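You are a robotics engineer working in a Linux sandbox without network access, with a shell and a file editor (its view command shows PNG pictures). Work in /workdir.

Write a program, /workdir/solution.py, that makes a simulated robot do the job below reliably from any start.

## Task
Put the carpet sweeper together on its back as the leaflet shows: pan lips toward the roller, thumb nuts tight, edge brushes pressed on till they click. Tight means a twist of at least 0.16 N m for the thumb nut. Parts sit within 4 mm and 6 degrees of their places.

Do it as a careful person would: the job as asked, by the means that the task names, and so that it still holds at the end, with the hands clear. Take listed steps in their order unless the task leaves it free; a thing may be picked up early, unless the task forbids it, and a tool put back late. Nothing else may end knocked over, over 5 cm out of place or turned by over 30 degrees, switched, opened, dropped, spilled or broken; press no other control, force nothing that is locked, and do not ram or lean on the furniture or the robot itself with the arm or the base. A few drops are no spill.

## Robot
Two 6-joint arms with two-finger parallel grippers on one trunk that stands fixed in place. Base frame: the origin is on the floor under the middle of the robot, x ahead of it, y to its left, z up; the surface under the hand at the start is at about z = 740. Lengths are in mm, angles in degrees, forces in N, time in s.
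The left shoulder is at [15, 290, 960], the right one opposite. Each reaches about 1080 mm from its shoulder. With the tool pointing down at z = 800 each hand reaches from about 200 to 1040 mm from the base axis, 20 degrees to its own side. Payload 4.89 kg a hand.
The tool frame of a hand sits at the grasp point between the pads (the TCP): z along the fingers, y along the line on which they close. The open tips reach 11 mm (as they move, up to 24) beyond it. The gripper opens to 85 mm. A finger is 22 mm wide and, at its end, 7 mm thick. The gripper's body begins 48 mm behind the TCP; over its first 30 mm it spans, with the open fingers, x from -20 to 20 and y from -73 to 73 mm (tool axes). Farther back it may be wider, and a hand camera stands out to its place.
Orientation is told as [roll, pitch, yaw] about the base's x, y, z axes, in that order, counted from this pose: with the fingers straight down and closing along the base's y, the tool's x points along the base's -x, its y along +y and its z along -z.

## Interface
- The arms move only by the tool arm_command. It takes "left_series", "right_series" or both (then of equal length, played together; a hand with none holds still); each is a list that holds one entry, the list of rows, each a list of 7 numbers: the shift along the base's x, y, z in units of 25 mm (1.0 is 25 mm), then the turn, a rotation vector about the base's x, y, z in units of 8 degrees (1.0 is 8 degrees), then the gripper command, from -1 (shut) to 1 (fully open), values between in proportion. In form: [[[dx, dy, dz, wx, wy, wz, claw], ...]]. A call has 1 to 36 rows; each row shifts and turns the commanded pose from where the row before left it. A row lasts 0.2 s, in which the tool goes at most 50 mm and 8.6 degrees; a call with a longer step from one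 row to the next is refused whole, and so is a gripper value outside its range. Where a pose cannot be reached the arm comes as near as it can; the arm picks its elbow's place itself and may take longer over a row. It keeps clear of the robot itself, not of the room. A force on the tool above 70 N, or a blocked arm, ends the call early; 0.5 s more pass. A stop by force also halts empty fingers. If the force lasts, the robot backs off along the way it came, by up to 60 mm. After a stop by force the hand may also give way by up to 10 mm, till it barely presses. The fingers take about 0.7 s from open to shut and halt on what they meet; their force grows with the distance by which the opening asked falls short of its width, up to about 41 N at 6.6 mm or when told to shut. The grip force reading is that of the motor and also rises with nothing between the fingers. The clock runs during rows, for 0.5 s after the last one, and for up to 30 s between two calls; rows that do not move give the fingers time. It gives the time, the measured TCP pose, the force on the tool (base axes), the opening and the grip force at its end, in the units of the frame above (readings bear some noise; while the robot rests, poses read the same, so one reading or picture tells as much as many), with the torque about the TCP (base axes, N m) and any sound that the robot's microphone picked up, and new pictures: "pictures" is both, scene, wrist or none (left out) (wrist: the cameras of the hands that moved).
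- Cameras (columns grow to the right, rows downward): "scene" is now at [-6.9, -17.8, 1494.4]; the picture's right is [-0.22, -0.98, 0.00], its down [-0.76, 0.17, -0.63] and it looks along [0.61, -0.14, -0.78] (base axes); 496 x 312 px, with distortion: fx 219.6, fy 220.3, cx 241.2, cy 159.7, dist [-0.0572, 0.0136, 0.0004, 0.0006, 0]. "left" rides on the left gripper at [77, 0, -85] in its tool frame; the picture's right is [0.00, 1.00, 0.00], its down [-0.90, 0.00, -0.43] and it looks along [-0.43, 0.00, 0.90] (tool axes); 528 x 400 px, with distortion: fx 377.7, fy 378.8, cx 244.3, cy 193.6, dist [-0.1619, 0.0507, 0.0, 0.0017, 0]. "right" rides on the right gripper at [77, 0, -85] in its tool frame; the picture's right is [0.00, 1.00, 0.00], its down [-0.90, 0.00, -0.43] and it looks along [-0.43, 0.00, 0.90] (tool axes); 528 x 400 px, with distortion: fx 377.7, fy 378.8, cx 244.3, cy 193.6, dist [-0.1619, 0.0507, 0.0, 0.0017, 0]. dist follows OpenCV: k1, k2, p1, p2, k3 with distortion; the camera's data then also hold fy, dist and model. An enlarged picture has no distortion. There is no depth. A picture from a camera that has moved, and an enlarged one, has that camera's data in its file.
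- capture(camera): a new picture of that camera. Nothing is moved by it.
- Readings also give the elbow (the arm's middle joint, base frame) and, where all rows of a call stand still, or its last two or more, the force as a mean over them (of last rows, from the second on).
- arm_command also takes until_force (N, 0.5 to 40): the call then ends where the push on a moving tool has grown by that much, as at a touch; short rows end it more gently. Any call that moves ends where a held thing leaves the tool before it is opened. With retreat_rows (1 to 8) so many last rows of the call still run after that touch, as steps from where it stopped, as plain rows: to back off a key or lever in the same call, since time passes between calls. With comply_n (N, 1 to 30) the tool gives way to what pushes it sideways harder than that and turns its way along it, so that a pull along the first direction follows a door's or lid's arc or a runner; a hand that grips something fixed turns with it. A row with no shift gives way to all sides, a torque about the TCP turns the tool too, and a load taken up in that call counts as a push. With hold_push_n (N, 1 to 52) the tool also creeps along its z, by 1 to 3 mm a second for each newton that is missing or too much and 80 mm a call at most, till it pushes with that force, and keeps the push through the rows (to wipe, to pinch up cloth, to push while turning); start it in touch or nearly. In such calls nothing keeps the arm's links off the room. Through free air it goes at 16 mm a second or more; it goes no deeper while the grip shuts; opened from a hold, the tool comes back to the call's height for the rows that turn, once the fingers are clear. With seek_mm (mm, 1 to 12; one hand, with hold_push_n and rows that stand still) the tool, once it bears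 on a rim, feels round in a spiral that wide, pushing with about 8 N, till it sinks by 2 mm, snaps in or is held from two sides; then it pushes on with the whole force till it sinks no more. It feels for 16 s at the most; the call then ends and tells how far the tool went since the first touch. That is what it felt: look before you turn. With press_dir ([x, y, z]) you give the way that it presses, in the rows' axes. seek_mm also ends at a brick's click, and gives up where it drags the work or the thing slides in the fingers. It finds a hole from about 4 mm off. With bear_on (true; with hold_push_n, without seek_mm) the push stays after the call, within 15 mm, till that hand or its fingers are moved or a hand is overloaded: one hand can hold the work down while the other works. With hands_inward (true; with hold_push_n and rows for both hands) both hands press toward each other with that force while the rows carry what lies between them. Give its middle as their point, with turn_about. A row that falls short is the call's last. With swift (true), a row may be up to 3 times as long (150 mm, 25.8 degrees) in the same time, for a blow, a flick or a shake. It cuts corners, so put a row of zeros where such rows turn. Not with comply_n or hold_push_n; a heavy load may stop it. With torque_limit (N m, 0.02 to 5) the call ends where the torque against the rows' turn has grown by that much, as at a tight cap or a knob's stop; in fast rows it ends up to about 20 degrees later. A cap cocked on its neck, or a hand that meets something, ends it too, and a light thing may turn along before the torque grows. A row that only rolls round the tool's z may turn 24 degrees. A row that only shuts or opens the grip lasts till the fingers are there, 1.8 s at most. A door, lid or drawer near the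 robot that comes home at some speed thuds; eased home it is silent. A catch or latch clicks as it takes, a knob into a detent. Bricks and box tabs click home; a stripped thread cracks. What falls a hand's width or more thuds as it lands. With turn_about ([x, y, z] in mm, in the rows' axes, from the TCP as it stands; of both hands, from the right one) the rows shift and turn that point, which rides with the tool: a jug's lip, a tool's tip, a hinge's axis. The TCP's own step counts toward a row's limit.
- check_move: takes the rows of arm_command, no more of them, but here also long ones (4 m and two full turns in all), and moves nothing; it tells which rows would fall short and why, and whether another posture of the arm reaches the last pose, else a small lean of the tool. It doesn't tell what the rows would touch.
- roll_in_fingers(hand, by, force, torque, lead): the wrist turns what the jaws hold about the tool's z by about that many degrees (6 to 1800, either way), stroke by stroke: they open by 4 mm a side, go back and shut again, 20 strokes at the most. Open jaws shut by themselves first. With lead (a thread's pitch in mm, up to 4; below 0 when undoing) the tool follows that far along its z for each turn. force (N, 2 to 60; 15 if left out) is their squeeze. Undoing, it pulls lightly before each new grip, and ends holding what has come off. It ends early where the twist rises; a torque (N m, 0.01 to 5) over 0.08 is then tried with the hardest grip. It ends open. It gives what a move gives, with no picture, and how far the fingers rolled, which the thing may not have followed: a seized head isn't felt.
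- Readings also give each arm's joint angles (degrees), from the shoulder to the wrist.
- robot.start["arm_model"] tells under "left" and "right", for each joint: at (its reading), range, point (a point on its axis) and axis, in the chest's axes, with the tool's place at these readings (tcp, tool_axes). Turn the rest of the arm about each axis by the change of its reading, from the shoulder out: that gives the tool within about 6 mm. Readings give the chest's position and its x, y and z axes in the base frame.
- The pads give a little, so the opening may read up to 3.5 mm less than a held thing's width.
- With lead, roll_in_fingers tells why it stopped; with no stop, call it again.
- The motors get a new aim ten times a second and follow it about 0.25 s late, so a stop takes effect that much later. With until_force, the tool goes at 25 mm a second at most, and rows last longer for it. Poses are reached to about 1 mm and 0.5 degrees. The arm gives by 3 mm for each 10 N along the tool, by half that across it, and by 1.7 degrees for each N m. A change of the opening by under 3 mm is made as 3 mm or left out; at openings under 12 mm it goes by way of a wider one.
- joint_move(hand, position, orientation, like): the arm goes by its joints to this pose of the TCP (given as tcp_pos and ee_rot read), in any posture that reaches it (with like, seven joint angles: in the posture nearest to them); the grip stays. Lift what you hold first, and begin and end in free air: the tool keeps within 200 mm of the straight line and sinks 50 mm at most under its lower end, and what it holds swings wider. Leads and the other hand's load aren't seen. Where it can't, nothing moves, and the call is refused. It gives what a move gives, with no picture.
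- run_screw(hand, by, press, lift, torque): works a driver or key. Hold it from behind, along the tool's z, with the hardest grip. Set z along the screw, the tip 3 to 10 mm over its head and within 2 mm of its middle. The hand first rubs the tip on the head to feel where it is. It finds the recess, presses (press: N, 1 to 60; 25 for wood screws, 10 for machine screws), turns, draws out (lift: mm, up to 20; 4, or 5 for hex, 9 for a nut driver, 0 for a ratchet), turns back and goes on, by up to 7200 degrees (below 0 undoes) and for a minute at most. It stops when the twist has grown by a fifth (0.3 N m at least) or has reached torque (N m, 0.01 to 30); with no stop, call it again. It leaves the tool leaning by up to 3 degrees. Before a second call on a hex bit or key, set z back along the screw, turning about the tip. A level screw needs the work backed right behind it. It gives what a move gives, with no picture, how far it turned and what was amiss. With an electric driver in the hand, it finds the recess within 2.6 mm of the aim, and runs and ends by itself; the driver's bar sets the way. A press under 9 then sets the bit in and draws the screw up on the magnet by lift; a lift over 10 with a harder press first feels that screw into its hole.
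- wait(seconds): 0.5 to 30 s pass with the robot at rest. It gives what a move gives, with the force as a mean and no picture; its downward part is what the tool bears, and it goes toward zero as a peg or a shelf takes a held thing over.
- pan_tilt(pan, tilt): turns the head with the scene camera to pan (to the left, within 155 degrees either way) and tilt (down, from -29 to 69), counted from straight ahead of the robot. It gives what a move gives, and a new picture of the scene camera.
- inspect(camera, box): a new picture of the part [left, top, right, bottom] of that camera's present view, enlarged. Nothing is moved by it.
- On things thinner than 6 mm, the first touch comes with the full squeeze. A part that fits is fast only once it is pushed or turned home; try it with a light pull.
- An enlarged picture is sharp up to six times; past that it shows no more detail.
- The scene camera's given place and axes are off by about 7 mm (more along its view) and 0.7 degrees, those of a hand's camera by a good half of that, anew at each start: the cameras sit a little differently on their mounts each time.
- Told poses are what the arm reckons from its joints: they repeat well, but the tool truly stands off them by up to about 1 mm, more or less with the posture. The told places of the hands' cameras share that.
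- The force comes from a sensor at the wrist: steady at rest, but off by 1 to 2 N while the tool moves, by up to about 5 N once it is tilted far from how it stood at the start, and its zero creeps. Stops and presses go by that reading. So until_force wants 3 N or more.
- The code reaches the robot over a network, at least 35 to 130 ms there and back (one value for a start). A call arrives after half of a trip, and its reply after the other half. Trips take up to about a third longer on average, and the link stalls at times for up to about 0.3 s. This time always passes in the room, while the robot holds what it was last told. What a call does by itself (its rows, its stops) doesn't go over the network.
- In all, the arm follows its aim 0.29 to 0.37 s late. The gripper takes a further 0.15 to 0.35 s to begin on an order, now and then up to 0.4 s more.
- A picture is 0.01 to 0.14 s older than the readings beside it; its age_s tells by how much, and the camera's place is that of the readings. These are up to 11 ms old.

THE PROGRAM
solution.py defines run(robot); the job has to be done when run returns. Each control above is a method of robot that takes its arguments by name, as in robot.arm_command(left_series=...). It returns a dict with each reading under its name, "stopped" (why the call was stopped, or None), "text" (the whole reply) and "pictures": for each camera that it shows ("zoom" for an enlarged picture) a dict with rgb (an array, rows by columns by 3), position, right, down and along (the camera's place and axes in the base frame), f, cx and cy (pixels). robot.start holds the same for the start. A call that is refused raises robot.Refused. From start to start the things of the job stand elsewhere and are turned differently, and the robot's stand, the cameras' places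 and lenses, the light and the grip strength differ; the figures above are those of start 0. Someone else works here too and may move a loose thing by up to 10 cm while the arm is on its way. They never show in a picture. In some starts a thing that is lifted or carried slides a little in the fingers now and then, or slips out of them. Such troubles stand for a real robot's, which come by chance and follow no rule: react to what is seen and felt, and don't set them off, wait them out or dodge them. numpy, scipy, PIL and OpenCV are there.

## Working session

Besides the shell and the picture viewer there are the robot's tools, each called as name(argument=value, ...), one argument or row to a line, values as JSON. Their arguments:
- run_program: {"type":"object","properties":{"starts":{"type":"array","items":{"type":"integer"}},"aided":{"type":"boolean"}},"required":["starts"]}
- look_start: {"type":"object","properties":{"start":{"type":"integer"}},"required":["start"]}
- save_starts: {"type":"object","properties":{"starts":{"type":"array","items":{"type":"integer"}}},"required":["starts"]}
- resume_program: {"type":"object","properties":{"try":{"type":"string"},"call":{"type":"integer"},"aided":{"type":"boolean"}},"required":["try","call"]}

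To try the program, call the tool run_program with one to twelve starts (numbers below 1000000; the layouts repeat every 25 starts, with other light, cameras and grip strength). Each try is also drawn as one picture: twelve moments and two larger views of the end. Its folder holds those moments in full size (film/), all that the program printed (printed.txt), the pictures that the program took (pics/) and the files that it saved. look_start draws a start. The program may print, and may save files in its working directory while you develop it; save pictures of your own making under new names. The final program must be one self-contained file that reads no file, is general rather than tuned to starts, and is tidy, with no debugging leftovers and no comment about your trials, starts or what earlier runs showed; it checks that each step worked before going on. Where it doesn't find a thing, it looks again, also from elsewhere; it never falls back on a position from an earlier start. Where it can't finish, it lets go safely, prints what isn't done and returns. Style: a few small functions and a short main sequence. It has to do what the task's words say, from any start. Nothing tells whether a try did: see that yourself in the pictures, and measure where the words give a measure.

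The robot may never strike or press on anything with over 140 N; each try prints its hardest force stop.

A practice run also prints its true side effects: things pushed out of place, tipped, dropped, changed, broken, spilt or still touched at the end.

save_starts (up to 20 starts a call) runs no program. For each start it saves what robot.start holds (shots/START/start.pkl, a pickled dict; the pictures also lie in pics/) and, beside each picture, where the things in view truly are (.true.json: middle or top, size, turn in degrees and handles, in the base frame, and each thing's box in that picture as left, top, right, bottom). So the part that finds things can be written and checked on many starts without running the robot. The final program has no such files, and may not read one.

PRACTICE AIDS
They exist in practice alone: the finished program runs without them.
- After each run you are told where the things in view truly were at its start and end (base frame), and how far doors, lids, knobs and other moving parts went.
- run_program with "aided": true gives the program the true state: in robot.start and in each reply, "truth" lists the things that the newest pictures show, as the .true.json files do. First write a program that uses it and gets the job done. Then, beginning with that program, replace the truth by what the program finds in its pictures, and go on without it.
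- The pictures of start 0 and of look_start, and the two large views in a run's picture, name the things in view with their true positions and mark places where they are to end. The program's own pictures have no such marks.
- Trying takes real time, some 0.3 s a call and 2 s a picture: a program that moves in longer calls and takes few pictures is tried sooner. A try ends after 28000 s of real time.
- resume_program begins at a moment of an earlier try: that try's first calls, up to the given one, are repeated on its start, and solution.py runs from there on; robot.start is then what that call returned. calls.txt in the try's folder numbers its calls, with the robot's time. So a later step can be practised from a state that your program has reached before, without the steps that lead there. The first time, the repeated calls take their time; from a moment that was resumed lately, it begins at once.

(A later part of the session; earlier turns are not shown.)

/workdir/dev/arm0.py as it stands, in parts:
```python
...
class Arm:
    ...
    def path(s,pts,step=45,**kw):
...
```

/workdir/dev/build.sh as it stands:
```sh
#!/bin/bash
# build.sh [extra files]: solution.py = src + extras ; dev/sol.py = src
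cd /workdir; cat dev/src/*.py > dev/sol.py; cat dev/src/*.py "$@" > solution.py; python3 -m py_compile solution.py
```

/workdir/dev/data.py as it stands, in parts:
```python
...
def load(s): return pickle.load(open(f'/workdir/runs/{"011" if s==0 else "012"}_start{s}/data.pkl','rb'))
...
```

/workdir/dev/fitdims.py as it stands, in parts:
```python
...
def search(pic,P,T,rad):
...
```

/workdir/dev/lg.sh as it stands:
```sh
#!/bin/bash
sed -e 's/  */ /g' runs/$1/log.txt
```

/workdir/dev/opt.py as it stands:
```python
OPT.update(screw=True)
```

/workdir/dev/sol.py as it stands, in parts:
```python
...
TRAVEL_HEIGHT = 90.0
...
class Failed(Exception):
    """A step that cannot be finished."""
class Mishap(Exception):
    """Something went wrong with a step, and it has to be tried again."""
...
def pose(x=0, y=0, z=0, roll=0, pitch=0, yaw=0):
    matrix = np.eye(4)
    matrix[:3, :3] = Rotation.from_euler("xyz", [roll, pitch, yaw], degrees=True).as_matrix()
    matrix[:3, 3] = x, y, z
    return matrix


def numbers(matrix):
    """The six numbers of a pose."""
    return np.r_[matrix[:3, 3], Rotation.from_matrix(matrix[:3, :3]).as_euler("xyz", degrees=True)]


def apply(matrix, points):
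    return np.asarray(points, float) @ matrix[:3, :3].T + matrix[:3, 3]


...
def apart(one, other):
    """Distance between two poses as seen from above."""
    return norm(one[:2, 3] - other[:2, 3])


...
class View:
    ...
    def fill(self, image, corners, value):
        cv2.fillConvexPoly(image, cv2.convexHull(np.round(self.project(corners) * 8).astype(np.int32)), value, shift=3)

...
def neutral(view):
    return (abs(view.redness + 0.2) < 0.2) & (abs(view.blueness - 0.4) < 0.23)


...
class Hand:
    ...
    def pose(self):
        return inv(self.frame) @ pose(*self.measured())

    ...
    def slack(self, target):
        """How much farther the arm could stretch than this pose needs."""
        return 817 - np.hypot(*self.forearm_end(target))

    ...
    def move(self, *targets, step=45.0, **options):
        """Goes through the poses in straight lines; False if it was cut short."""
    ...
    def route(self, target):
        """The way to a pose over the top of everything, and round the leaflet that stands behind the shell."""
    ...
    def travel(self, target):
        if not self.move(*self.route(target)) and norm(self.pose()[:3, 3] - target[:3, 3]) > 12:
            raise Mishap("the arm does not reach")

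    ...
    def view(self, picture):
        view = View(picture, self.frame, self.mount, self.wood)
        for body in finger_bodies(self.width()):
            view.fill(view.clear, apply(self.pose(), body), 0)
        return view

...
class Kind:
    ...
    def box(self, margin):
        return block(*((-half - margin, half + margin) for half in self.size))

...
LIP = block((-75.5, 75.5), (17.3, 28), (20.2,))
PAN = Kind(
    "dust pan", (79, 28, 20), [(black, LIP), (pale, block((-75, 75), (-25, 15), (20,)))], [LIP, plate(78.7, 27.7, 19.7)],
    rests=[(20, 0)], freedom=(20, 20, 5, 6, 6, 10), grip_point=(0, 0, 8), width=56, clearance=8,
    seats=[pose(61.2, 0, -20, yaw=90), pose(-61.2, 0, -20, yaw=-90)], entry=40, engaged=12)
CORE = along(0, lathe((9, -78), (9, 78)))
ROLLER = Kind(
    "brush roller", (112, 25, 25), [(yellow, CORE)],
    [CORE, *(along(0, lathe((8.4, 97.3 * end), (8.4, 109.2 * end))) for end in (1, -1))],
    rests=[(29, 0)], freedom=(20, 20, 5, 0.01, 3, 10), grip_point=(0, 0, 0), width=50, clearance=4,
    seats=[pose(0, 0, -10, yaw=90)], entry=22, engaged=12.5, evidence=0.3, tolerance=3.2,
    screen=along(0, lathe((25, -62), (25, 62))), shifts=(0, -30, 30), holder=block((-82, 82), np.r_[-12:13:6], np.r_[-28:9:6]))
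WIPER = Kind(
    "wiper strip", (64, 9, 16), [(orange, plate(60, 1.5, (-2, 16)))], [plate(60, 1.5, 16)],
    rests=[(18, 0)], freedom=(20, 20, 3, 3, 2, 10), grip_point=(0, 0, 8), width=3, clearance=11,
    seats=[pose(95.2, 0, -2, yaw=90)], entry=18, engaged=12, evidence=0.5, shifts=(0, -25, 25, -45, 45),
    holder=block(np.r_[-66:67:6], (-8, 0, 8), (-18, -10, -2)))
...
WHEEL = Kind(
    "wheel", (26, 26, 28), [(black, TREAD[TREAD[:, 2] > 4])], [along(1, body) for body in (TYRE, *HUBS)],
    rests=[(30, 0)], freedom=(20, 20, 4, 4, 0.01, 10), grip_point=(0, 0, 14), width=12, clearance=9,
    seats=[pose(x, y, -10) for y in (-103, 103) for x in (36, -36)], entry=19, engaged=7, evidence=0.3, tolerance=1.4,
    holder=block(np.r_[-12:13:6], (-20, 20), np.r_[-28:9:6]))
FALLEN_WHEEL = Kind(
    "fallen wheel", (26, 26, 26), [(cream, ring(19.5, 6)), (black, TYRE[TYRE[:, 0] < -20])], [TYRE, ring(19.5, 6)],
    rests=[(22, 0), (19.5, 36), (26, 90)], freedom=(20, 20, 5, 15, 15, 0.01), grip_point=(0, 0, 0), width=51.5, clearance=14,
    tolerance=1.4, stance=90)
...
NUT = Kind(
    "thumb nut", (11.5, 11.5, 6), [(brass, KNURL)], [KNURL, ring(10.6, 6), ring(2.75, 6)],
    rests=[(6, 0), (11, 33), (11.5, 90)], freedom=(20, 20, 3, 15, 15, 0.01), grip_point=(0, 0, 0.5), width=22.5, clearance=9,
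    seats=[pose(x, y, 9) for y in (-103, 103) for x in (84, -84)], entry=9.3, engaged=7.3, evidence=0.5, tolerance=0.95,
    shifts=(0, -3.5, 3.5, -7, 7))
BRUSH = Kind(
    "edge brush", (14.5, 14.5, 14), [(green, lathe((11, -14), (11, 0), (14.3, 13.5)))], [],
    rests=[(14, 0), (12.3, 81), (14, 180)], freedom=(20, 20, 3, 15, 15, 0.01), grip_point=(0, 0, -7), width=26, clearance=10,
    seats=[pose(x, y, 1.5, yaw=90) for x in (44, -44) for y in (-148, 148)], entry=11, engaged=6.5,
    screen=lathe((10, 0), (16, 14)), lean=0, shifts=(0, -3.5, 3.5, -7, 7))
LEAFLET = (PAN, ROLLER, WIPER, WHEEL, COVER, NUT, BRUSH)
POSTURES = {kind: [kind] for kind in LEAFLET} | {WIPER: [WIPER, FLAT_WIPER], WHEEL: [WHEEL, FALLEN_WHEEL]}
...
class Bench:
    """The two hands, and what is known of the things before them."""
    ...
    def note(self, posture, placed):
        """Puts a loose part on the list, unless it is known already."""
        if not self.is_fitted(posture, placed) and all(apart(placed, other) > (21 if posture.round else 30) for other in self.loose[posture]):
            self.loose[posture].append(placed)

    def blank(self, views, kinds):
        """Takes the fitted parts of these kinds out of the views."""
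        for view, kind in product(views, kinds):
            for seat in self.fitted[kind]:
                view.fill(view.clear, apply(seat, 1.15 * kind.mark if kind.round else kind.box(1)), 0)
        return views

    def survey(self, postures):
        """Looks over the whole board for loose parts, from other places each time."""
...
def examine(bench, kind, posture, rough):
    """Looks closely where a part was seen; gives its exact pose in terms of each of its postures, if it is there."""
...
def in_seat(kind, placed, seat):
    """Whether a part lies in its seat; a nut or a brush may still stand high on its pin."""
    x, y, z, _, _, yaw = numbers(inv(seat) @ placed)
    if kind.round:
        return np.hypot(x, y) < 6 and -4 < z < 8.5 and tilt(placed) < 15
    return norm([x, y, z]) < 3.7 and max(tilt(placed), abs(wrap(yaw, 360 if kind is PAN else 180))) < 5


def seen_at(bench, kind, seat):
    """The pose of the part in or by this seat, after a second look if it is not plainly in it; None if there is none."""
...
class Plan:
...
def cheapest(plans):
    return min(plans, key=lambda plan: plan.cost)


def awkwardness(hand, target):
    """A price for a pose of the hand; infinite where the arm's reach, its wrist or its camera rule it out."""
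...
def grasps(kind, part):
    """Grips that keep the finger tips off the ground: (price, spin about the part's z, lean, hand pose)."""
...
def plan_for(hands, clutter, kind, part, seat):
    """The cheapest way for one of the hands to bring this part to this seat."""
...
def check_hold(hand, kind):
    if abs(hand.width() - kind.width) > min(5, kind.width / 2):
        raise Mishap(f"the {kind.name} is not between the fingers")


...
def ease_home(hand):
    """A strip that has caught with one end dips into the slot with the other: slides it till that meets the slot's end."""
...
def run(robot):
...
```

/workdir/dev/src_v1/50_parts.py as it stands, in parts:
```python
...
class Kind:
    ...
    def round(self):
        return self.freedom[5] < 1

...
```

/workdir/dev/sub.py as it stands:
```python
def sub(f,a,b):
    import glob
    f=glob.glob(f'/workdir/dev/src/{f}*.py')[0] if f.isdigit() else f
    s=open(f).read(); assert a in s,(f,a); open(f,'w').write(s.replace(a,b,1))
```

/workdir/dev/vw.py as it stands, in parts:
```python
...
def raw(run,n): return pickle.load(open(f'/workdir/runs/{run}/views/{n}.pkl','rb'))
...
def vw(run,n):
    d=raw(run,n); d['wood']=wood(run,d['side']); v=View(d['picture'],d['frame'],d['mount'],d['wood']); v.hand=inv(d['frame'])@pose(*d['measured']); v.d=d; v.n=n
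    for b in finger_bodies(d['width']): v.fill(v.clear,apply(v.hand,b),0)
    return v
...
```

```bash
cd /workdir/dev; ./lg.sh 027_start66 2>/dev/null; cd ..; dev/lg.sh 027_start66 | grep "(v90,v91)"; dev/lg.sh 027_start66 | awk -F/ '($1>80 && $1<200) || ($1>515 && $1<560)' | grep -v -e refine | cut -c1-200; cat dev/smoke.py | head -30; python3 - <<'EOF'
import json,glob
for i in range(20):
    t=json.load(open(f'shots/{i}/pics/000_scene.true.json')); t=t if isinstance(t,list) else t.get('things',t)
    print(i,[(round(x['centre'][0]),round(x['centre'][1]),x['tilt']) for x in t if x['name']=='dust pan'],end='; ')
EOF
```

```text
403/223 refine dust pan (v90,v91) 1 0.59
81/43 survey v20 dust pan [-16 -300 -26]t2 [136 -331 -34]t14 [-117 -478 -34]t12
81/43 survey v20 brush roller [-105 -296 -16]t2
81/43 survey v20 wiper strip [-187 -300 -29]t1
81/43 survey v20 wheel [-12 260 -15]t2 [-90 -338 -12]t0 [-12 360 -17]t3 [72 260 -14]t1 [72 360 -15]t1
81/43 survey v20 axle cover [-181 311 -37]t1 [-99 310 -37]t1
81/43 survey v20 thumb nut [-191 165 -33]t32 [-78 188 -33]t22 [-241 101 -42]t29 [-151 100 -33]t34 [-95 -246 -33]t27 [-96 -268 -33]t27
81/43 survey v20 edge brush [-245 -273 -37]t80 [-210 -37 -30]t171 [-128 -74 -31]t3 [-189 -106 -31]t2
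96/48 examine left v22 dust pan [-16.3 -299.5 -25.5] -> ([-15.5 -300.6 -23.8 -2.3 -0.1 90]) err[0.4 -1.2 1] tilt0
96/48 plan Plan(61,left,dust pan,part[-15.5 -300.6 -23.8 0 0 90],grasp[6.5 0 22.5 0 24 0],seat[61.2 0 -20 0 0 90])
109/52 took dust pan w 55.90
114/55 in_hand v23 [1 0 -0.2 0 -0.3 0] err[0.1 0.2 0.5] tilt0
118/57 * l touch [61.3 6.1 4.4 -0.1 24.4 89.9] w 55.90 F [0.9 -1.3 0.5]
120/58 * l touch [61.3 6.1 4.4 -0.1 24.4 89.9] w 55.90 F [1.4 -1.5 0.6]
120/58 insert True [0.1 0.3 1.3]
131/64 seen_at v25 [61.4 -0.4 -20.1 -2.1 -0.1 89.9] err[0.8 -0.7 0.7] tilt0
131/64 DONE dust pan [61.2 0 -20]
142/69 examine right v27 dust pan [135.6 -331.4 -33.5] -> ([128.4 -331.2 -25.2 -10.6 3 -74.9]) err[1 0.1 -0.3] tilt11
149/73 examine right v29 dust pan [-117.5 -478.1 -33.7] -> () 
170/86 survey v35 dust pan [134 -333 -35]t8
180/91 examine right v37 dust pan [134.1 -333.5 -34.8] -> ([128.4 -331.3 -24.8 -10.4 3.2 -74.8]) err[1.1 0 0.1] tilt11
526/293 examine right v119 dust pan [135.9 -331.2 -32.8] -> ([129 -331.4 -25.4 -10.7 3 -74.6]) err[0.5 -0.9 -0.5] tilt11
532/297 examine right v121 dust pan [-123.1 -455.4 -34.4] -> () 
553/310 survey v127 dust pan [135 -334 -34]t10
from vw import *
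import pickle,glob,time
st=pickle.load(open(sorted(glob.glob('/workdir/shots/*/start.pkl'))[0],'rb'))
class R: start=st
b=Bench(R); print(numbers(b.hands['left'].frame), b.hands['left'].measured(), b.hands['right'].measured())
def show(k,P,seat):
    t=time.time(); p=plan_for(b.hands.values(),b.clutter(but=P),k,P,seat)
    print(k.name,round(p.cost,1),p.hand.side,None if p.grasp is None else (numbers(p.grasp),numbers(p.part@p.grasp),upright(k,p.grasp)[1],numbers(upright(k,p.grasp)[0]@inv(p.grasp))),p.seat is not None,round(time.time()-t,2))
show(NUT,pose(-150,20,-38),NUT.seats[0]); show(NUT,pose(-239,20,-47),NUT.seats[0]); show(NUT,pose(-235,20,-42,pitch=-35),NUT.seats[0]); show(NUT,pose(-180,20,-33,pitch=90,yaw=70),NUT.seats[0]); show(NUT,pose(-105,20,-38),NUT.seats[0])
show(BRUSH,pose(-180,20,-30),BRUSH.seats[0]); show(BRUSH,pose(-180,20,-32,pitch=81,yaw=150),BRUSH.seats[0]); show(BRUSH,pose(-241,20,-41,pitch=81,yaw=90),BRUSH.seats[0])
show(FALLEN_WHEEL,pose(0,200,-24.5,pitch=36,yaw=150),WHEEL.seats[0]); show(FLAT_WIPER,pose(-100,-220,-42.5,yaw=70),WIPER.seats[0]); show(WIPER,pose(-150,0,45,roll=45),WIPER.seats[0]); show(WIPER,pose(-150,0,45,roll=-45),WIPER.seats[0]); show(COVER,pose(-160,150,-42.5,yaw=40),COVER.seats[0])
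0 [(669, -490, 0), (548, -445, 0)]; 1 [(718, -545, 0), (534, -472, 0)]; 2 [(733, -493, 4), (568, -416, 0)]; 3 [(728, -113, 0), (638, -132, 0)]; 4 [(899, -322, 4), (713, -336, 0)]; 5 [(764, -246, 5), (590, -252, 0)]; 6 [(789, -332, 4), (610, -323, 0)]; 7 [(751, -448, 6), (608, -382, 0)]; 8 [(860, -475, 5), (699, -428, 0)]; 9 [(818, -301, 0), (681, -271, 0)]; 10 [(689, -436, 0), (572, -390, 0)]; 11 [(881, -409, 10), (670, -336, 0)]; 12 [(878, -181, 8), (721, -153, 0)]; 13 [(806, -458, 4), (635, -416, 0)]; 14 [(748, -363, 7), (599, -343, 0)]; 15 [(768, -483, 4), (586, -439, 0)]; 16 [(870, -136, 11), (723, -137, 0)]; 17 [(785, -474, 0), (650, -469, 0)]; 18 [(646, -524, 5), (505, -436, 0)]; 19 [(872, -303, 5), (712, -271, 0)]; 
```

```bash
cd /workdir/dev; cat >> vw.py <<'EOF'
def bench_of(run,n=20):
    class R: start=pickle.load(open(f"/workdir/shots/{int(run.split('start')[1])%25%20}/start.pkl",'rb'))
    return Bench(R,raw(run,n)['frame'])
EOF
cat > t23.py <<'EOF'
from vw import *
b=bench_of('027_start66'); print(numbers(b.hands['left'].frame))
P=pose(128.4,-331.2,-25.2,-10.6,3,-74.9)
for h in b.hands.values():
  for Q in (P,pose(*P[:3,3],yaw=-74.9)):
    for price,spin,lean,g in grasps(PAN,Q):
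        T=Q@g; bf=T@pose(z=36)
        if spin==0 or lean: print(h.side,spin,lean,numbers(T),round(h.slack(T)),round(h.slack(pose(z=90-bf[2,3])@bf)),awkwardness(h,T))
EOF
python3 t23.py | grep right
```

```text
right 0 0 [ 133.  -331.2   -1.7  -10.6    3.   -74.9] 11 -11 inf
right 0 12 [ 133.8 -334.4   -2.2  -11.    14.8  -77.2] 1 -21 inf
right 0 -12 [ 132.  -328.1   -1.9  -10.7   -8.8  -72.7] 19 -1 inf
right 0 24 [ 134.4 -337.5   -3.4  -11.9   26.6  -79.7] -8 -32 inf
right 0 -24 [ 131.  -325.    -2.7  -11.3  -20.6  -70.3] 27 8 inf
right 180 12 [ 132.  -328.1   -1.9   10.7    8.8  107.3] 19 -1 inf
right 180 -12 [ 133.8 -334.4   -2.2   11.   -14.8  102.8] 1 -21 inf
right 180 24 [ 131.  -325.    -2.7   11.3   20.6  109.7] 27 8 inf
right 180 -24 [ 134.4 -337.5   -3.4   11.9  -26.6  100.3] -8 -32 inf
right 0 0 [ 128.4 -331.2   -1.3    0.     0.   -74.9] 65 50 8.119868701916374
right 0 12 [ 129.3 -334.4   -1.6    0.    12.   -74.9] 55 40 13.572850222613946
right 0 -12 [ 127.5 -328.    -1.6    0.   -12.   -74.9] 71 58 4.042330940616131
right 0 24 [ 130.1 -337.4   -2.7    0.    24.   -74.9] 43 26 20.251392460813726
right 0 -24 [ 126.7 -325.    -2.7   -0.   -24.   -74.9] 75 63 3.1114652147836983
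right 180 12 [ 127.5 -328.    -1.6    0.    12.   105.1] 71 58 5.5523309406161365
right 180 -12 [ 129.3 -334.4   -1.6   -0.   -12.   105.1] 55 40 15.082850222613951
right 180 24 [ 126.7 -325.    -2.7    0.    24.   105.1] 75 63 4.621465214783699
right 180 -24 [ 130.1 -337.4   -2.7   -0.   -24.   105.1] 43 26 21.761392460813667
```

```bash
cd /workdir/dev; cat > t18.py <<'EOF'
from sub import sub
sub('20','(abs(view.blueness - 0.4) < 0.23)','(abs(view.blueness - 0.37) < 0.19)')
sub('20','''    return neutral(view) & (view.lightness > -0.45) & (view.blueness > 0.25)
''','''    return neutral(view) & (view.lightness > -0.55) & (abs(view.blueness - 0.37) < 0.125)
''')
sub('50','entry=40, engaged=12)','entry=40, engaged=12, evidence=0.48)')
sub('30','''    def route(self, target):
''','''    def route(self, target, height=TRAVEL_HEIGHT):
''')
sub('30','height = max(TRAVEL_HEIGHT, min(','height = max(height, min(')
sub('30','''    def travel(self, target):
        if not self.move(*self.route(target)) and norm(self.pose()[:3, 3] - target[:3, 3]) > 12:
            raise Mishap("the arm does not reach")
''','''    def travel(self, target, height=TRAVEL_HEIGHT):
        for _ in range(3):
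            if self.move(*self.route(target, height)) or norm(self.pose()[:3, 3] - target[:3, 3]) < 12:
                return
        raise Mishap("the arm does not reach")
''')
sub('70','''                    plans.append(Plan(direct, hand, kind, part, grasp, turned))
    return cheapest(plans)
''','''                    plans.append(Plan(direct, hand, kind, part, grasp, turned))
    if kind is PAN and cheapest(plans).cost > 50 and 1 < abs(numbers(part)[3]) < 16:
        levelled = part @ pose(z=10, roll=-numbers(part)[3]) @ pose(z=-10)   # the jaws right it as they shut
        plans.append(plan_for(hands, clutter, kind, levelled, seat))
        plans[-1].cost += 30
    return cheapest(plans)
''')
sub('80','min(5, kind.width / 2)','min(6, kind.width / 2)')
sub('80','''    height = kind.entry + 6
    if kind.round:''','''    height, rim = kind.entry + 6, [kind.entry]
    if kind.round:''')
sub('80','''        if height < kind.engaged:
''','''        if height < kind.engaged + np.clip(np.median(rim) - kind.entry, 0, 0 if kind.round else 6):
''')
sub('80','''                ease_home(hand)
            return True
''','''                ease_home(hand)
            return True
        rim.append(height)
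''')
sub('80','''    hand.move(pose(z=45) @ hand.pose(), step=12)
    check_hold(hand, taken.kind)
''','''    lifted = pose(z=45) @ hand.pose()
    inward = max(0, -150 - plan.part[0, 3]) * plan.kind.round   # what can roll is not raised over the table's edge
    hand.move(lifted, pose(inward) @ lifted, step=12)
    check_hold(hand, taken.kind)
''')
sub('80','hand.travel(pose(z=kind.entry + 22) @ plan.seat @ plan.grasp)','hand.travel(pose(z=kind.entry + 22) @ plan.seat @ plan.grasp, 60 if kind.round else TRAVEL_HEIGHT)')
sub('80','''            if apart(bench.hand.pose(), seat) < 150 or kind is BRUSH:
                bench.note(kind, seat)
''','''            by_seat = apart(bench.hand.pose(), seat) < 150 or kind is BRUSH
''')
sub('80','''                bench.survey(POSTURES[kind])
    raise Failed(f"a {''','''                bench.survey(POSTURES[kind])
            if by_seat:
                bench.loose[kind].append(seat)
    raise Failed(f"a {''')
EOF
python3 t18.py; ./build.sh dev/hook.py dev/opt.py; cd ..; grep -h -B12 "insert" runs/027*/log.txt runs/018*/log.txt | grep -c touch; for r in runs/027* runs/018*; do awk '/ plan Plan/{split($0,a,","); k=a[3]; n=0} /in_hand/{n=0; s=""} /\* . touch/{n++; split($0,b,"[][]"); split(b[2],c," "); s=s" "c[3]} /insert/{ if ((k~/nut|edge/ && n>5)|| (k!~/nut|edge/ && n>2)) print FILENAME,k,n,$3,$4,$5,$6,substr(s,1,90)}' $r/log.txt; done | sed 's/runs.//; s/.log.txt//'
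```

```text
983
027_start50 thumb nut 11 True [-0.3 0.6 5.3]  39.2 39.2 38.8 38.4 39 39 39 39 37.8 34.7 34.6
027_start50 thumb nut 12 True [-1.1 0.6 4.3]  37.4 37.4 37 37.1 37.4 37.4 37.5 37.5 36.7 36.8 32.9 32.9
027_start50 thumb nut 11 True [-0.8 1 5.2]  39 39 39 39 39.1 39.1 38.7 38.7 37.5 34.5 34.5
027_start50 edge brush 8 True [-0.2 0.7 1.4]  25.1 25.1 25 24.8 25.1 25.1 15.9 15.9
027_start50 edge brush 6 True [-0.3 0.3 1.4]  24.9 24.9 23.7 19.6 15.9 15.9
027_start51 axle cover 15 True [2.6 0.6 -0.9]  34.1 34.3 34 34 33.9 33.9 33.7 33.7 33.6 33.6 33.7 33.7 33.5 33.5 22.4
027_start52 wheel 67 False [-0.2 -1.6 12.1]  42.7 42.7 42.8 42.8 43 43 42.7 42.6 42.4 42.2 43.2 42.5 42.9 42.8 42.7 42.7 42.7 42.7 44.
027_start52 thumb nut 6 True [-0.1 0.2 5.2]  38.9 38.9 38 36.4 34.2 34.2
027_start52 edge brush 7 True [0.9 0.4 2.4]  25.8 25.7 25.7 25.7 23 16.9 16.9
027_start52 edge brush 7 True [1.2 0.1 2]  25.2 25.2 25.2 25.2 23.5 16.5 16.5
027_start57 dust pan 3 True [-0.4 -0.8 0.6]  41.3 39.7 4.4
027_start57 thumb nut 12 True [-1 -0.1 5.3]  38.8 38.8 38.7 38.7 38.7 38.7 38.4 38.4 37.8 37.5 34.2 34.2
027_start57 thumb nut 10 True [-0.6 0.5 5.3]  40.3 40.3 39.5 39 40.2 40.2 40.2 40.2 35.8 35.8
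027_start57 edge brush 13 True [-1.7 0.2 0.9]  23.3 23.3 24.3 24.3 24.5 24.5 24.4 24.4 24 24 21.8 15.4 15.4
027_start61 thumb nut 10 True [-0.9 1.1 5]  38.1 38.1 38.1 38.1 37.9 37.9 37.9 37.9 33.8 33.7
027_start61 thumb nut 9 True [0 1.2 5]  38.3 38.2 37.8 37.6 38 38 37.3 33.7 33.7
027_start61 edge brush 7 True [1.6 0.5 0.8]  24.4 24.4 23.7 23.7 21.3 15.8 15.3
027_start62 dust pan 74 False [3.7 -1.2 39.3]  43.3 43.3 43.4 43.3 43.3 43.3 43.4 43.6 43.5 43.5 43.4 43.4 43.2 43.2 43.5 43.5 43.4 43.3
027_start62 dust pan 74 False [4.3 -1.7 38.9]  43.5 43.5 44.2 43.8 43.8 43.8 43.7 43.8 43.8 43.8 43.7 43.7 43.8 43.8 43.9 43.9 43.6 43.6
027_start62 dust pan 74 False [3.7 -1.1 39.6]  43.6 43.6 43.8 43.7 44.3 44 43.5 43.3 43.1 43.1 44.3 43.9 43.6 43.3 43.7 43.3 43.2 43.2 4
027_start63 dust pan 3 True [0 0.2 1]  5.1 4.3 4.3
027_start63 wiper strip 4 True [0.3 -1.3 0.1]  37.9 37.5 37.3 39.9
027_start63 thumb nut 10 True [-1.2 1 5.2]  38.3 38.3 38.2 38.2 38.1 38.1 38 38 33.8 33.8
027_start63 edge brush 28 True [-2.4 1.1 1.5]  24 24 24.9 24.9 25.4 25.4 25 25 24.8 24.8 24.6 24.6 25 25 24.7 24.7 25 25 25 25 24.8 24.8
027_start66 edge brush 18 True [1.9 0.5 0.7]  24.6 24.6 24.1 24.1 21.7 21.3 23.6 23.6 23.8 23.8 24.1 24.1 23.9 23.9 23.6 23.6 15.2 15.2
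027_start67 thumb nut 12 True [-0.7 -0.2 5.6]  39.2 39.2 38.7 38.8 39.4 39.4 39.5 39.5 39.3 39 35 35
027_start67 edge brush 29 True [-2 0.9 2.1]  24.9 24.9 25.7 25.7 25.7 25.7 25.6 25.6 25.3 25.3 25.3 25.3 25.5 25.5 25.5 25.5 25.8 25.8
027_start69 edge brush 18 True [3 0.2 0.7]  24.6 24.6 24 24 24.2 24.1 23.8 23.8 24.1 24.1 24.1 24.1 24 24 23.9 23.9 15.2 15.2
027_start69 edge brush 6 True [-0.5 0.2 -1.9]  20.4 20.3 19.9 18.9 12.6 12.6
018_start18 axle cover 3 True [0.5 0.1 3.3]  30.6 22.8 22.9
018_start18 thumb nut 8 True [-0.6 0.5 5.1]  38.1 38.1 38 38 37.9 37.9 33.4 33.4
018_start3 dust pan 5 True [-0.1 0.8 0.4]  41.5 41 41.9 41.7 5.1
018_start3 thumb nut 6 True [0.3 0.6 4.8]  36.8 36.5 37.1 37.1 32.8 32.8
018_start6 wiper strip 6 True [0.5 0.9 3]  40.5 40.3 42.2 41.3 29.4 29.4
018_start8 thumb nut 10 True [-1.2 -0.1 5.6]  39.4 39 40.1 40.1 39.8 39.8 39.1 39 35.5 35.5
018_start9 wiper strip 13 True [-1.3 -0.2 11.3]  41.7 41.2 42.6 41.8 41.8 40.5 39.6 39.2 39.3 40.2 39.1 38 37.7
018_start9 wiper strip 10 True [-0.8 -0.4 11.1]  40.5 39.6 39.3 39.2 39.3 39.3 38.8 38.9 37.7 37.5
018_start9 thumb nut 7 True [0.1 0.6 4.9]  37.2 37.2 37.2 37.2 36 32.8 32.8
```

```bash
cd /workdir/dev; cat > reg.py <<'EOF'
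# reg.py GLOB [kind] : offline regression of examine / seen_at / first survey against the logs
from vw import *
import glob,re,os,sol
from multiprocessing import Pool
ALL={p.name:(k,p) for k in LEAFLET for p in POSTURES[k]}
only=sys.argv[2:] 
def one(run):
    run=os.path.basename(run); kind=None; out=[]; n_ok=0; b=bench_of(run); b.hand=b.hands['left']
    for l in open(f'../runs/{run}/log.txt'):
        m=re.search(r'plan Plan\(-?\w+,\w+,([a-z ]+),.*seat\[([^]]*)\]',l)
        if m: kind=ALL[m[1]][0]; s=pose(*map(float,m[2].split())); seat=min(kind.seats,key=lambda q:apart(q,s))
        m=re.search(r'DONE ([a-z ]+) \[([^]]*)\]',l)
        if m: k=ALL[m[1]][0]; s=pose(*map(float,m[2].split())); b.fitted[k].append(min(k.seats,key=lambda q:apart(q,s)))
        m=re.search(r'seen_at v(\d+) (None|\[[^]]*\])',l)
        if m and kind and (not only or kind.name.split()[-1] in only):
            n=int(m[1]); sol.look_closely=lambda *a,**k:[vw(run,n-1),vw(run,n)]
            P=sol.seen_at(b,kind,seat); now=P is not None and in_seat(kind,P,seat); was=m[2]!='None' and in_seat(kind,pose(*map(float,m[2][1:-1].split())),seat)
            if now!=was: out.append(f'{run} seat {kind.name} v{n} now {now} | {l.strip()[-60:]}')
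            else: n_ok+=1
        m=re.search(r'examine \w+ v(\d+) ([a-z ]+) \[([^]]*)\] -> \((\[([^]]*)\])?',l)
        if m and (not only or ALL[m[2]][0].name.split()[-1] in only):
            n=int(m[1]); k,p=ALL[m[2]]; old=pose(*map(float,m[5].split())) if m[5] else None
            rough=pose(*map(float,m[3].split()),yaw=numbers(old)[5] if m[5] else 0); sol.look_closely=lambda *a,**k:[vw(run,n-1),vw(run,n)]
            r=sol.examine(b,k,p,rough)
            if bool(r)!=bool(m[5]) or r and norm(r[0][:3,3]-old[:3,3])>2: out.append(f'{run} ex {k.name} v{n} now {numbers(r[0]) if r else None} | {l.strip()[-90:]}')
            else: n_ok+=1
    return out,n_ok
if __name__=='__main__':
    with Pool(2) as p:
        tot=0
        for o,n in p.imap(one,sorted(glob.glob('../runs/'+sys.argv[1]))): tot+=n; o and print(*o,sep='\n')
    print('same',tot)
EOF
export OMP_NUM_THREADS=1 OPENBLAS_NUM_THREADS=1; time python3 reg.py '027*'
```

```text
027_start62 seat dust pan v27 now True | 135/68   seen_at v27 None err[-0.2 -1.3 -0.3] tilt0
027_start62 ex dust pan v37 now [ 63.9   0.7 -15.7 -10.7  -0.1  89.7] | 174/91    examine left v37 dust pan [37.2 9.3 8.5] -> () err[-24.2 8 28.1] tilt0
027_start62 ex dust pan v50 now [ 64.5   0.7 -16.7 -10.8  -0.5  90. ] | 374/241    examine left v50 dust pan [35.7 -13 12.8] -> () err[-26.8 -14.2 32.5] tilt0
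027_start62 ex dust pan v63 now [ 62.5   0.6 -20.3  -3.1  -0.3  90. ] | 567/391    examine left v63 dust pan [46.6 -19.6 13.4] -> () err[-15.6 -19.8 33.1] tilt0
027_start62 ex dust pan v90 now [-170.5  -51.1  -24.6   -0.9    0.1   90.1] | 813/574    examine left v90 dust pan [-173.1 -48.3 -25.9] -> () err[-3.1 2.2 -2.2] tilt0
027_start62 ex dust pan v94 now [ 61.1   0.2 -18.3  -0.5   0.8  89.5] | 834/584    examine left v94 dust pan [23 -9.1 11.6] -> () err[-39.4 -10.3 31.3] tilt0
027_start62 ex dust pan v104 now [ 62.5   0.3 -20.8  -3.9   0.3  89.9] | 870/606    examine left v104 dust pan [43 9.1 2.3] -> () err[-19.4 7.9 22] tilt0
027_start62 ex dust pan v106 now [-170.4  -51.1  -24.4   -1.3   -0.4   90. ] | 878/610    examine left v106 dust pan [-170.4 -50.3 -25.4] -> () err[-0.4 0.2 -1.8] tilt0
027_start62 ex dust pan v114 now [ 64.6   1.1 -17.3 -10.8  -0.5  90. ] | 912/628    examine left v114 dust pan [37.1 -12.4 11.8] -> () err[-25.3 -13.6 31.5] tilt0
027_start62 ex dust pan v116 now [-170.4  -51.   -24.4   -1.9   -0.5   90.1] | 917/632    examine left v116 dust pan [-171.1 -50.9 -23.7] -> () err[-1.1 -0.4 0] tilt0
027_start62 ex dust pan v128 now [-170.4  -50.8  -24.    -1.5   -0.4   90. ] | 961/658    examine left v128 dust pan [-170.6 -49.8 -25.3] -> () err[-0.6 0.7 -1.7] tilt0
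027_start62 ex dust pan v136 now [-170.2  -50.8  -24.3   -1.3   -0.5   90. ] | 992/676    examine left v136 dust pan [-170.9 -50.2 -24.3] -> () err[-0.9 0.3 -0.6] tilt0
027_start62 ex dust pan v144 now [ 64.6   4.  -17.6 -10.7   0.2  89.8] | 1026/694    examine left v144 dust pan [39.7 -5.4 0.9] -> () err[-22.8 -6.5 20.6] tilt0
027_start62 ex dust pan v146 now [-170.2  -49.6  -24.    -1.7    0.3   90.1] | 1034/698    examine left v146 dust pan [-171.4 -49.6 -25.2] -> () err[-1.5 0.9 -1.5] tilt0
027_start66 ex dust pan v91 now None |     examine right v91 dust pan [-121.3 -451.7 -19.6] -> ([-130.3 -455.8 -23.5 26.6 2 0.9])
027_start66 ex dust pan v109 now [ 138.7 -327.8  -40.    16.     3.   -74.6] | n [153.9 -325.2 -48.4] -> ([128.8 -330.6 -25.4 -10.2 2.7 -74.5]) err[0.3 -0.1 -0.5] tilt11
same 438
real	1m52.936s
user	3m25.122s
sys	0m4.529s
```

```bash
cd /workdir/dev; cat > t18.py <<'EOF'
from sub import sub
sub('50','''    if kind is NUT:
        found = [placed @ pose(roll=180''','''    if kind is PAN:
        lip = LIP.mean(0)   # too narrow to tell how the pan is rolled about it
        found += [placed @ pose(*lip, roll=roll - numbers(placed)[3]) @ pose(*-lip) for placed in found[:2] for roll in (-11, 0, 11)]
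    if kind is NUT:
        found = [placed @ pose(roll=180''')
EOF
python3 t18.py; ./build.sh dev/hook.py dev/opt.py; export OMP_NUM_THREADS=1 OPENBLAS_NUM_THREADS=1; python3 reg.py '027*' pan | cut -c1-90; time python3 reg.py '01[89]*' | cut -c1-190
```

```text
027_start62 seat dust pan v27 now True | 135/68   seen_at v27 None err[-0.2 -1.3 -0.3] til
027_start62 ex dust pan v37 now [ 60.9   0.5 -20.   -0.4  -0.1  89.8] | 174/91    examine 
027_start62 ex dust pan v50 now [ 62.7  -0.  -20.5  -4.2  -0.2  90. ] | 374/241    examine
027_start62 ex dust pan v63 now [ 62.6   0.6 -20.4  -3.4  -0.3  89.9] | 567/391    examine
027_start62 ex dust pan v67 now [ 60.    1.7 -14.8  -2.2  -3.1  91.1] | 578/399    examine
027_start62 ex dust pan v90 now [-170.5  -51.   -24.5   -0.5    0.    90.1] | 813/574    e
027_start62 ex dust pan v94 now [ 61.2   0.2 -18.3  -0.5   0.8  89.5] | 834/584    examine
027_start62 ex dust pan v104 now [ 62.5   0.3 -20.8  -3.9   0.3  89.9] | 870/606    examin
027_start62 ex dust pan v106 now [-170.4  -51.   -24.4   -1.5   -0.5   90. ] | 878/610    
027_start62 ex dust pan v114 now [ 61.7   0.3 -19.9  -0.1  -0.6  90. ] | 912/628    examin
027_start62 ex dust pan v116 now [-170.4  -51.   -24.4   -1.9   -0.5   90.1] | 917/632    
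027_start62 ex dust pan v128 now [-170.4  -50.8  -24.    -1.5   -0.4   90. ] | 961/658    
027_start62 ex dust pan v136 now [-170.2  -50.8  -24.5   -1.5   -0.5   90. ] | 992/676    
027_start62 ex dust pan v144 now [ 62.9   0.6 -21.   -4.5  -0.4  90. ] | 1026/694    exami
027_start62 ex dust pan v146 now [-170.2  -49.6  -24.    -1.7    0.3   90.1] | 1034/698   
027_start66 ex dust pan v91 now None |     examine right v91 dust pan [-121.3 -451.7 -19.6
same 73
018_start14 ex dust pan v27 now [ 130.9 -322.2  -24.8   -7.    -3.9 -125.6] | dust pan [138.8 -322.2 -33.1] -> ([132.3 -320.4 -25 -6.5 -4 -125.6]) err[-0.2 0.6 0] tilt7
018_start9 ex edge brush v138 now [  88.4 -155.4  -28.3 -179.9   -3.9  -44.6] | brush [114.5 -160.4 -44.8] -> ([87.8 -155.8 -36.8 8.5 1 135.4]) err[42.7 -9.2 -39.9] tilt0
018_start9 ex edge brush v164 now [  88.6 -155.5  -28.5 -175.     0.5 -131. ] | 1812/691    examine right v164 edge brush [92 -152.9 -38.6] -> ()
018_start9 ex edge brush v172 now [  87.8 -155.3  -27.1  179.2   -6.   -28.5] | brush [87.2 -156.5 -30.8] -> ([86.8 -156.2 -31.8 11 9.2 152.6]) err[41.7 -9.6 -34.8] tilt0
018_start9 ex edge brush v182 now [  88.3 -155.3  -28.3  178.8   -5.1  -27.7] | brush [93.1 -159.2 -41.3] -> ([88 -156.4 -33.9 9.6 10.1 152.3]) err[42.9 -9.7 -36.9] tilt0
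018_start9 ex edge brush v192 now [  88.1 -155.3  -28.   179.    -3.5  -30.3] | ge brush [95.8 -157.2 -41.1] -> ([87 -155.6 -34.2 8.1 3.6 148.5]) err[42.9 -9 -37.2] tilt0
018_start9 ex edge brush v202 now [  88.7 -156.1  -27.9 -177.6    1.6 -151.5] | e brush [90.9 -152.4 -34.8] -> ([44.3 -148.3 4.1 5.2 -0.6 -163.7]) err[0.7 -1.1 2.5] tilt0
018_start9 ex edge brush v210 now [  88.5 -155.4  -28.7  179.8   -3.5  -30.5] | ge brush [93.4 -152.3 -40.6] -> ([88.1 -156.4 -35.3 8.7 6.2 141]) err[44 -9.8 -38.4] tilt0
018_start9 ex edge brush v220 now [  88.8 -155.3  -29.  -179.9   -5.2  -27.4] | rush [87.5 -156.9 -30.7] -> ([88.6 -156.5 -35.6 8.7 8.5 152.6]) err[44.5 -9.8 -38.7] tilt0
018_start9 ex edge brush v230 now [  87.3 -154.9  -25.9  178.9   -8.8  -27.9] |  brush [93.2 -158.5 -40.7] -> ([86.6 -155.7 -32.6 9.2 5.9 145.1]) err[42.4 -9 -35.7] tilt0
018_start9 ex edge brush v240 now [  87.5 -155.   -26.3  179.1   -6.2  -27.1] | edge brush [90 -157.9 -30.8] -> ([42.6 -147.2 1.5 2.9 2.4 63.4]) err[-1.6 -0.6 -1.6] tilt0
018_start9 ex edge brush v242 now [  89.2 -156.1  -28.4 -179.1   -2.9  -33.8] | ge brush [64.4 -132.9 13.4] -> ([87.4 -155.2 -34.2 -7.9 4.7 172]) err[43.7 -8 -35.8] tilt0
018_start9 ex edge brush v252 now [  88.5 -155.5  -28.4  179.9   -4.5  -38.6] | e brush [90.6 -152.6 -34.6] -> ([88.3 -156.6 -35 8.9 7.1 141.4]) err[44.1 -10 -38.1] tilt0
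018_start9 ex edge brush v262 now [  88.4 -155.2  -28.2  179.7   -6.3  -34.1] | rush [94.2 -151.3 -42.1] -> ([87.6 -155.7 -34.9 10.4 -3.9 145.9]) err[43.4 -9.1 -38] tilt0
018_start9 ex edge brush v272 now [  88.6 -155.4  -28.2  179.6   -4.5  -28.2] | ge brush [87.4 -156.8 -30.6] -> ([88.4 -156.4 -34.4 9 5.7 153]) err[44.2 -9.8 -37.5] tilt0
019_start12 ex wheel v87 now None | 85    examine right v87 wheel [-126.3 -315.7 -16.2] -> ([-116.9 -344.9 9.9 3.5 -0.1 90.7])
019_start15 ex edge brush v202 now [ 15.7 -52.1 -25.  -33.    8.8  94. ] | 2    examine right v202 edge brush [-8.1 -30.4 5.4] -> ([13.8 -52.3 -27.3 -19.5 6.5 93.7])
019_start16 ex thumb nut v224 now [ 145.1 -107.8  -45.9   -2.2   -0.6  153.4] |  examine left v224 thumb nut [142.3 -109.1 -42.4] -> ([144.2 -79.2 -46.3 -0.4 -0.1 152.6])
019_start2 ex wheel v52 now [-121.5 -320.8   -1.     7.1    0.1   89.9] | 14/179    examine right v52 wheel [-126.8 -337.6 -6.7] -> ([-116.6 -311.9 1.8 4.8 0 91.2])
019_start2 ex wheel v62 now [ -95.3 -318.4  -10.5   -2.     0.    85.9] | 0/207    examine right v62 wheel [-92.3 -311.6 -4.9] -> ([-127.5 -321.3 -31 1.6 0.1 87.2])
019_start2 ex wheel v72 now [-122.8 -300.1  -13.2    2.1    0.    88.5] | 3    examine right v72 wheel [-127.4 -290.6 -13.9] -> ([-120.2 -339.6 -11.6 9.1 0.1 88.8])
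019_start2 ex wheel v107 now [-30.3 102.7  -1.8   2.4  -0.1 154.2] | 612/339    examine right v107 wheel [-45.2 104.7 26.5] -> () err[-16.9 1.4 32] tilt141
019_start2 ex wheel v109 now None |    examine right v109 wheel [-124.4 -335.5 -16.2] -> ([-119.5 -338.7 -18.7 -7.7 0.1 93.6])
019_start2 ex wheel v125 now [-28.3 104.5  -4.3 -22.2   0.5 162.9] | 703/388    examine right v125 wheel [-35.2 110.7 23.1] -> () err[-6.9 7.4 28.6] tilt141
019_start2 ex wheel v149 now None | /440    examine right v149 wheel [-130 -318.5 -5.4] -> ([-122.3 -307.1 -14.6 -0.4 0 88.3])
019_start2 ex wheel v173 now None | wheel [-31.4 89.6 19.7] -> ([-30.4 102.5 -2.1 -5.4 -0.2 156.9]) err[-2.2 -0.7 3.4] tilt141
same 742
real	2m56.352s
user	5m34.882s
sys	0m7.193s
```

```bash
cd /workdir/dev; cat > t18.py <<'EOF'
from sub import sub
sub('60','''    def blank(self, views, kinds):
        """Takes the fitted parts of these kinds out of the views."""
        for view, kind in product(views, kinds):
            for seat in self.fitted[kind]:
                view.fill(view.clear, apply(seat, 1.15 * kind.mark if kind.round else kind.box(1)), 0)
        return views
''','''    def blank(self, views, kind):
        """Takes the fitted parts out of the views that could pass for a loose one of this kind."""
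        for other, body in [(kind, 1.15 * kind.mark), *LOOKALIKES.get(kind, ())]:
            for view, seat in product(views, self.fitted[other]):
                view.fill(view.clear, apply(seat, body), 0)
        return views
''')
sub('60','(kind, 1.15 * kind.mark)','(kind, 1.15 * kind.mark if kind.round else kind.box(1))')
sub('60','self.blank(views, (ROLLER, WIPER, postures[0]))','self.blank(views, postures[0])')
sub('60',', [kind] * kind.round)',', kind)')
sub('50','''WHEEL: [WHEEL, FALLEN_WHEEL]}
''','''WHEEL: [WHEEL, FALLEN_WHEEL]}
LOOKALIKES = {WHEEL: [(ROLLER, CORE * [1.05, 3, 3]), (PAN, LIP)], NUT: [(ROLLER, CORE * [1.03, 1.3, 1.3]), (WIPER, WIPER.box(0))]}
''')
EOF
python3 t18.py; echo "OPT.update(screw=False)" > opt.py; ./build.sh dev/hook.py dev/opt.py; export OMP_NUM_THREADS=1 OPENBLAS_NUM_THREADS=1; python3 reg.py '027*' wheel nut brush cover | cut -c1-190; cd ..
```

```text
same 319
```

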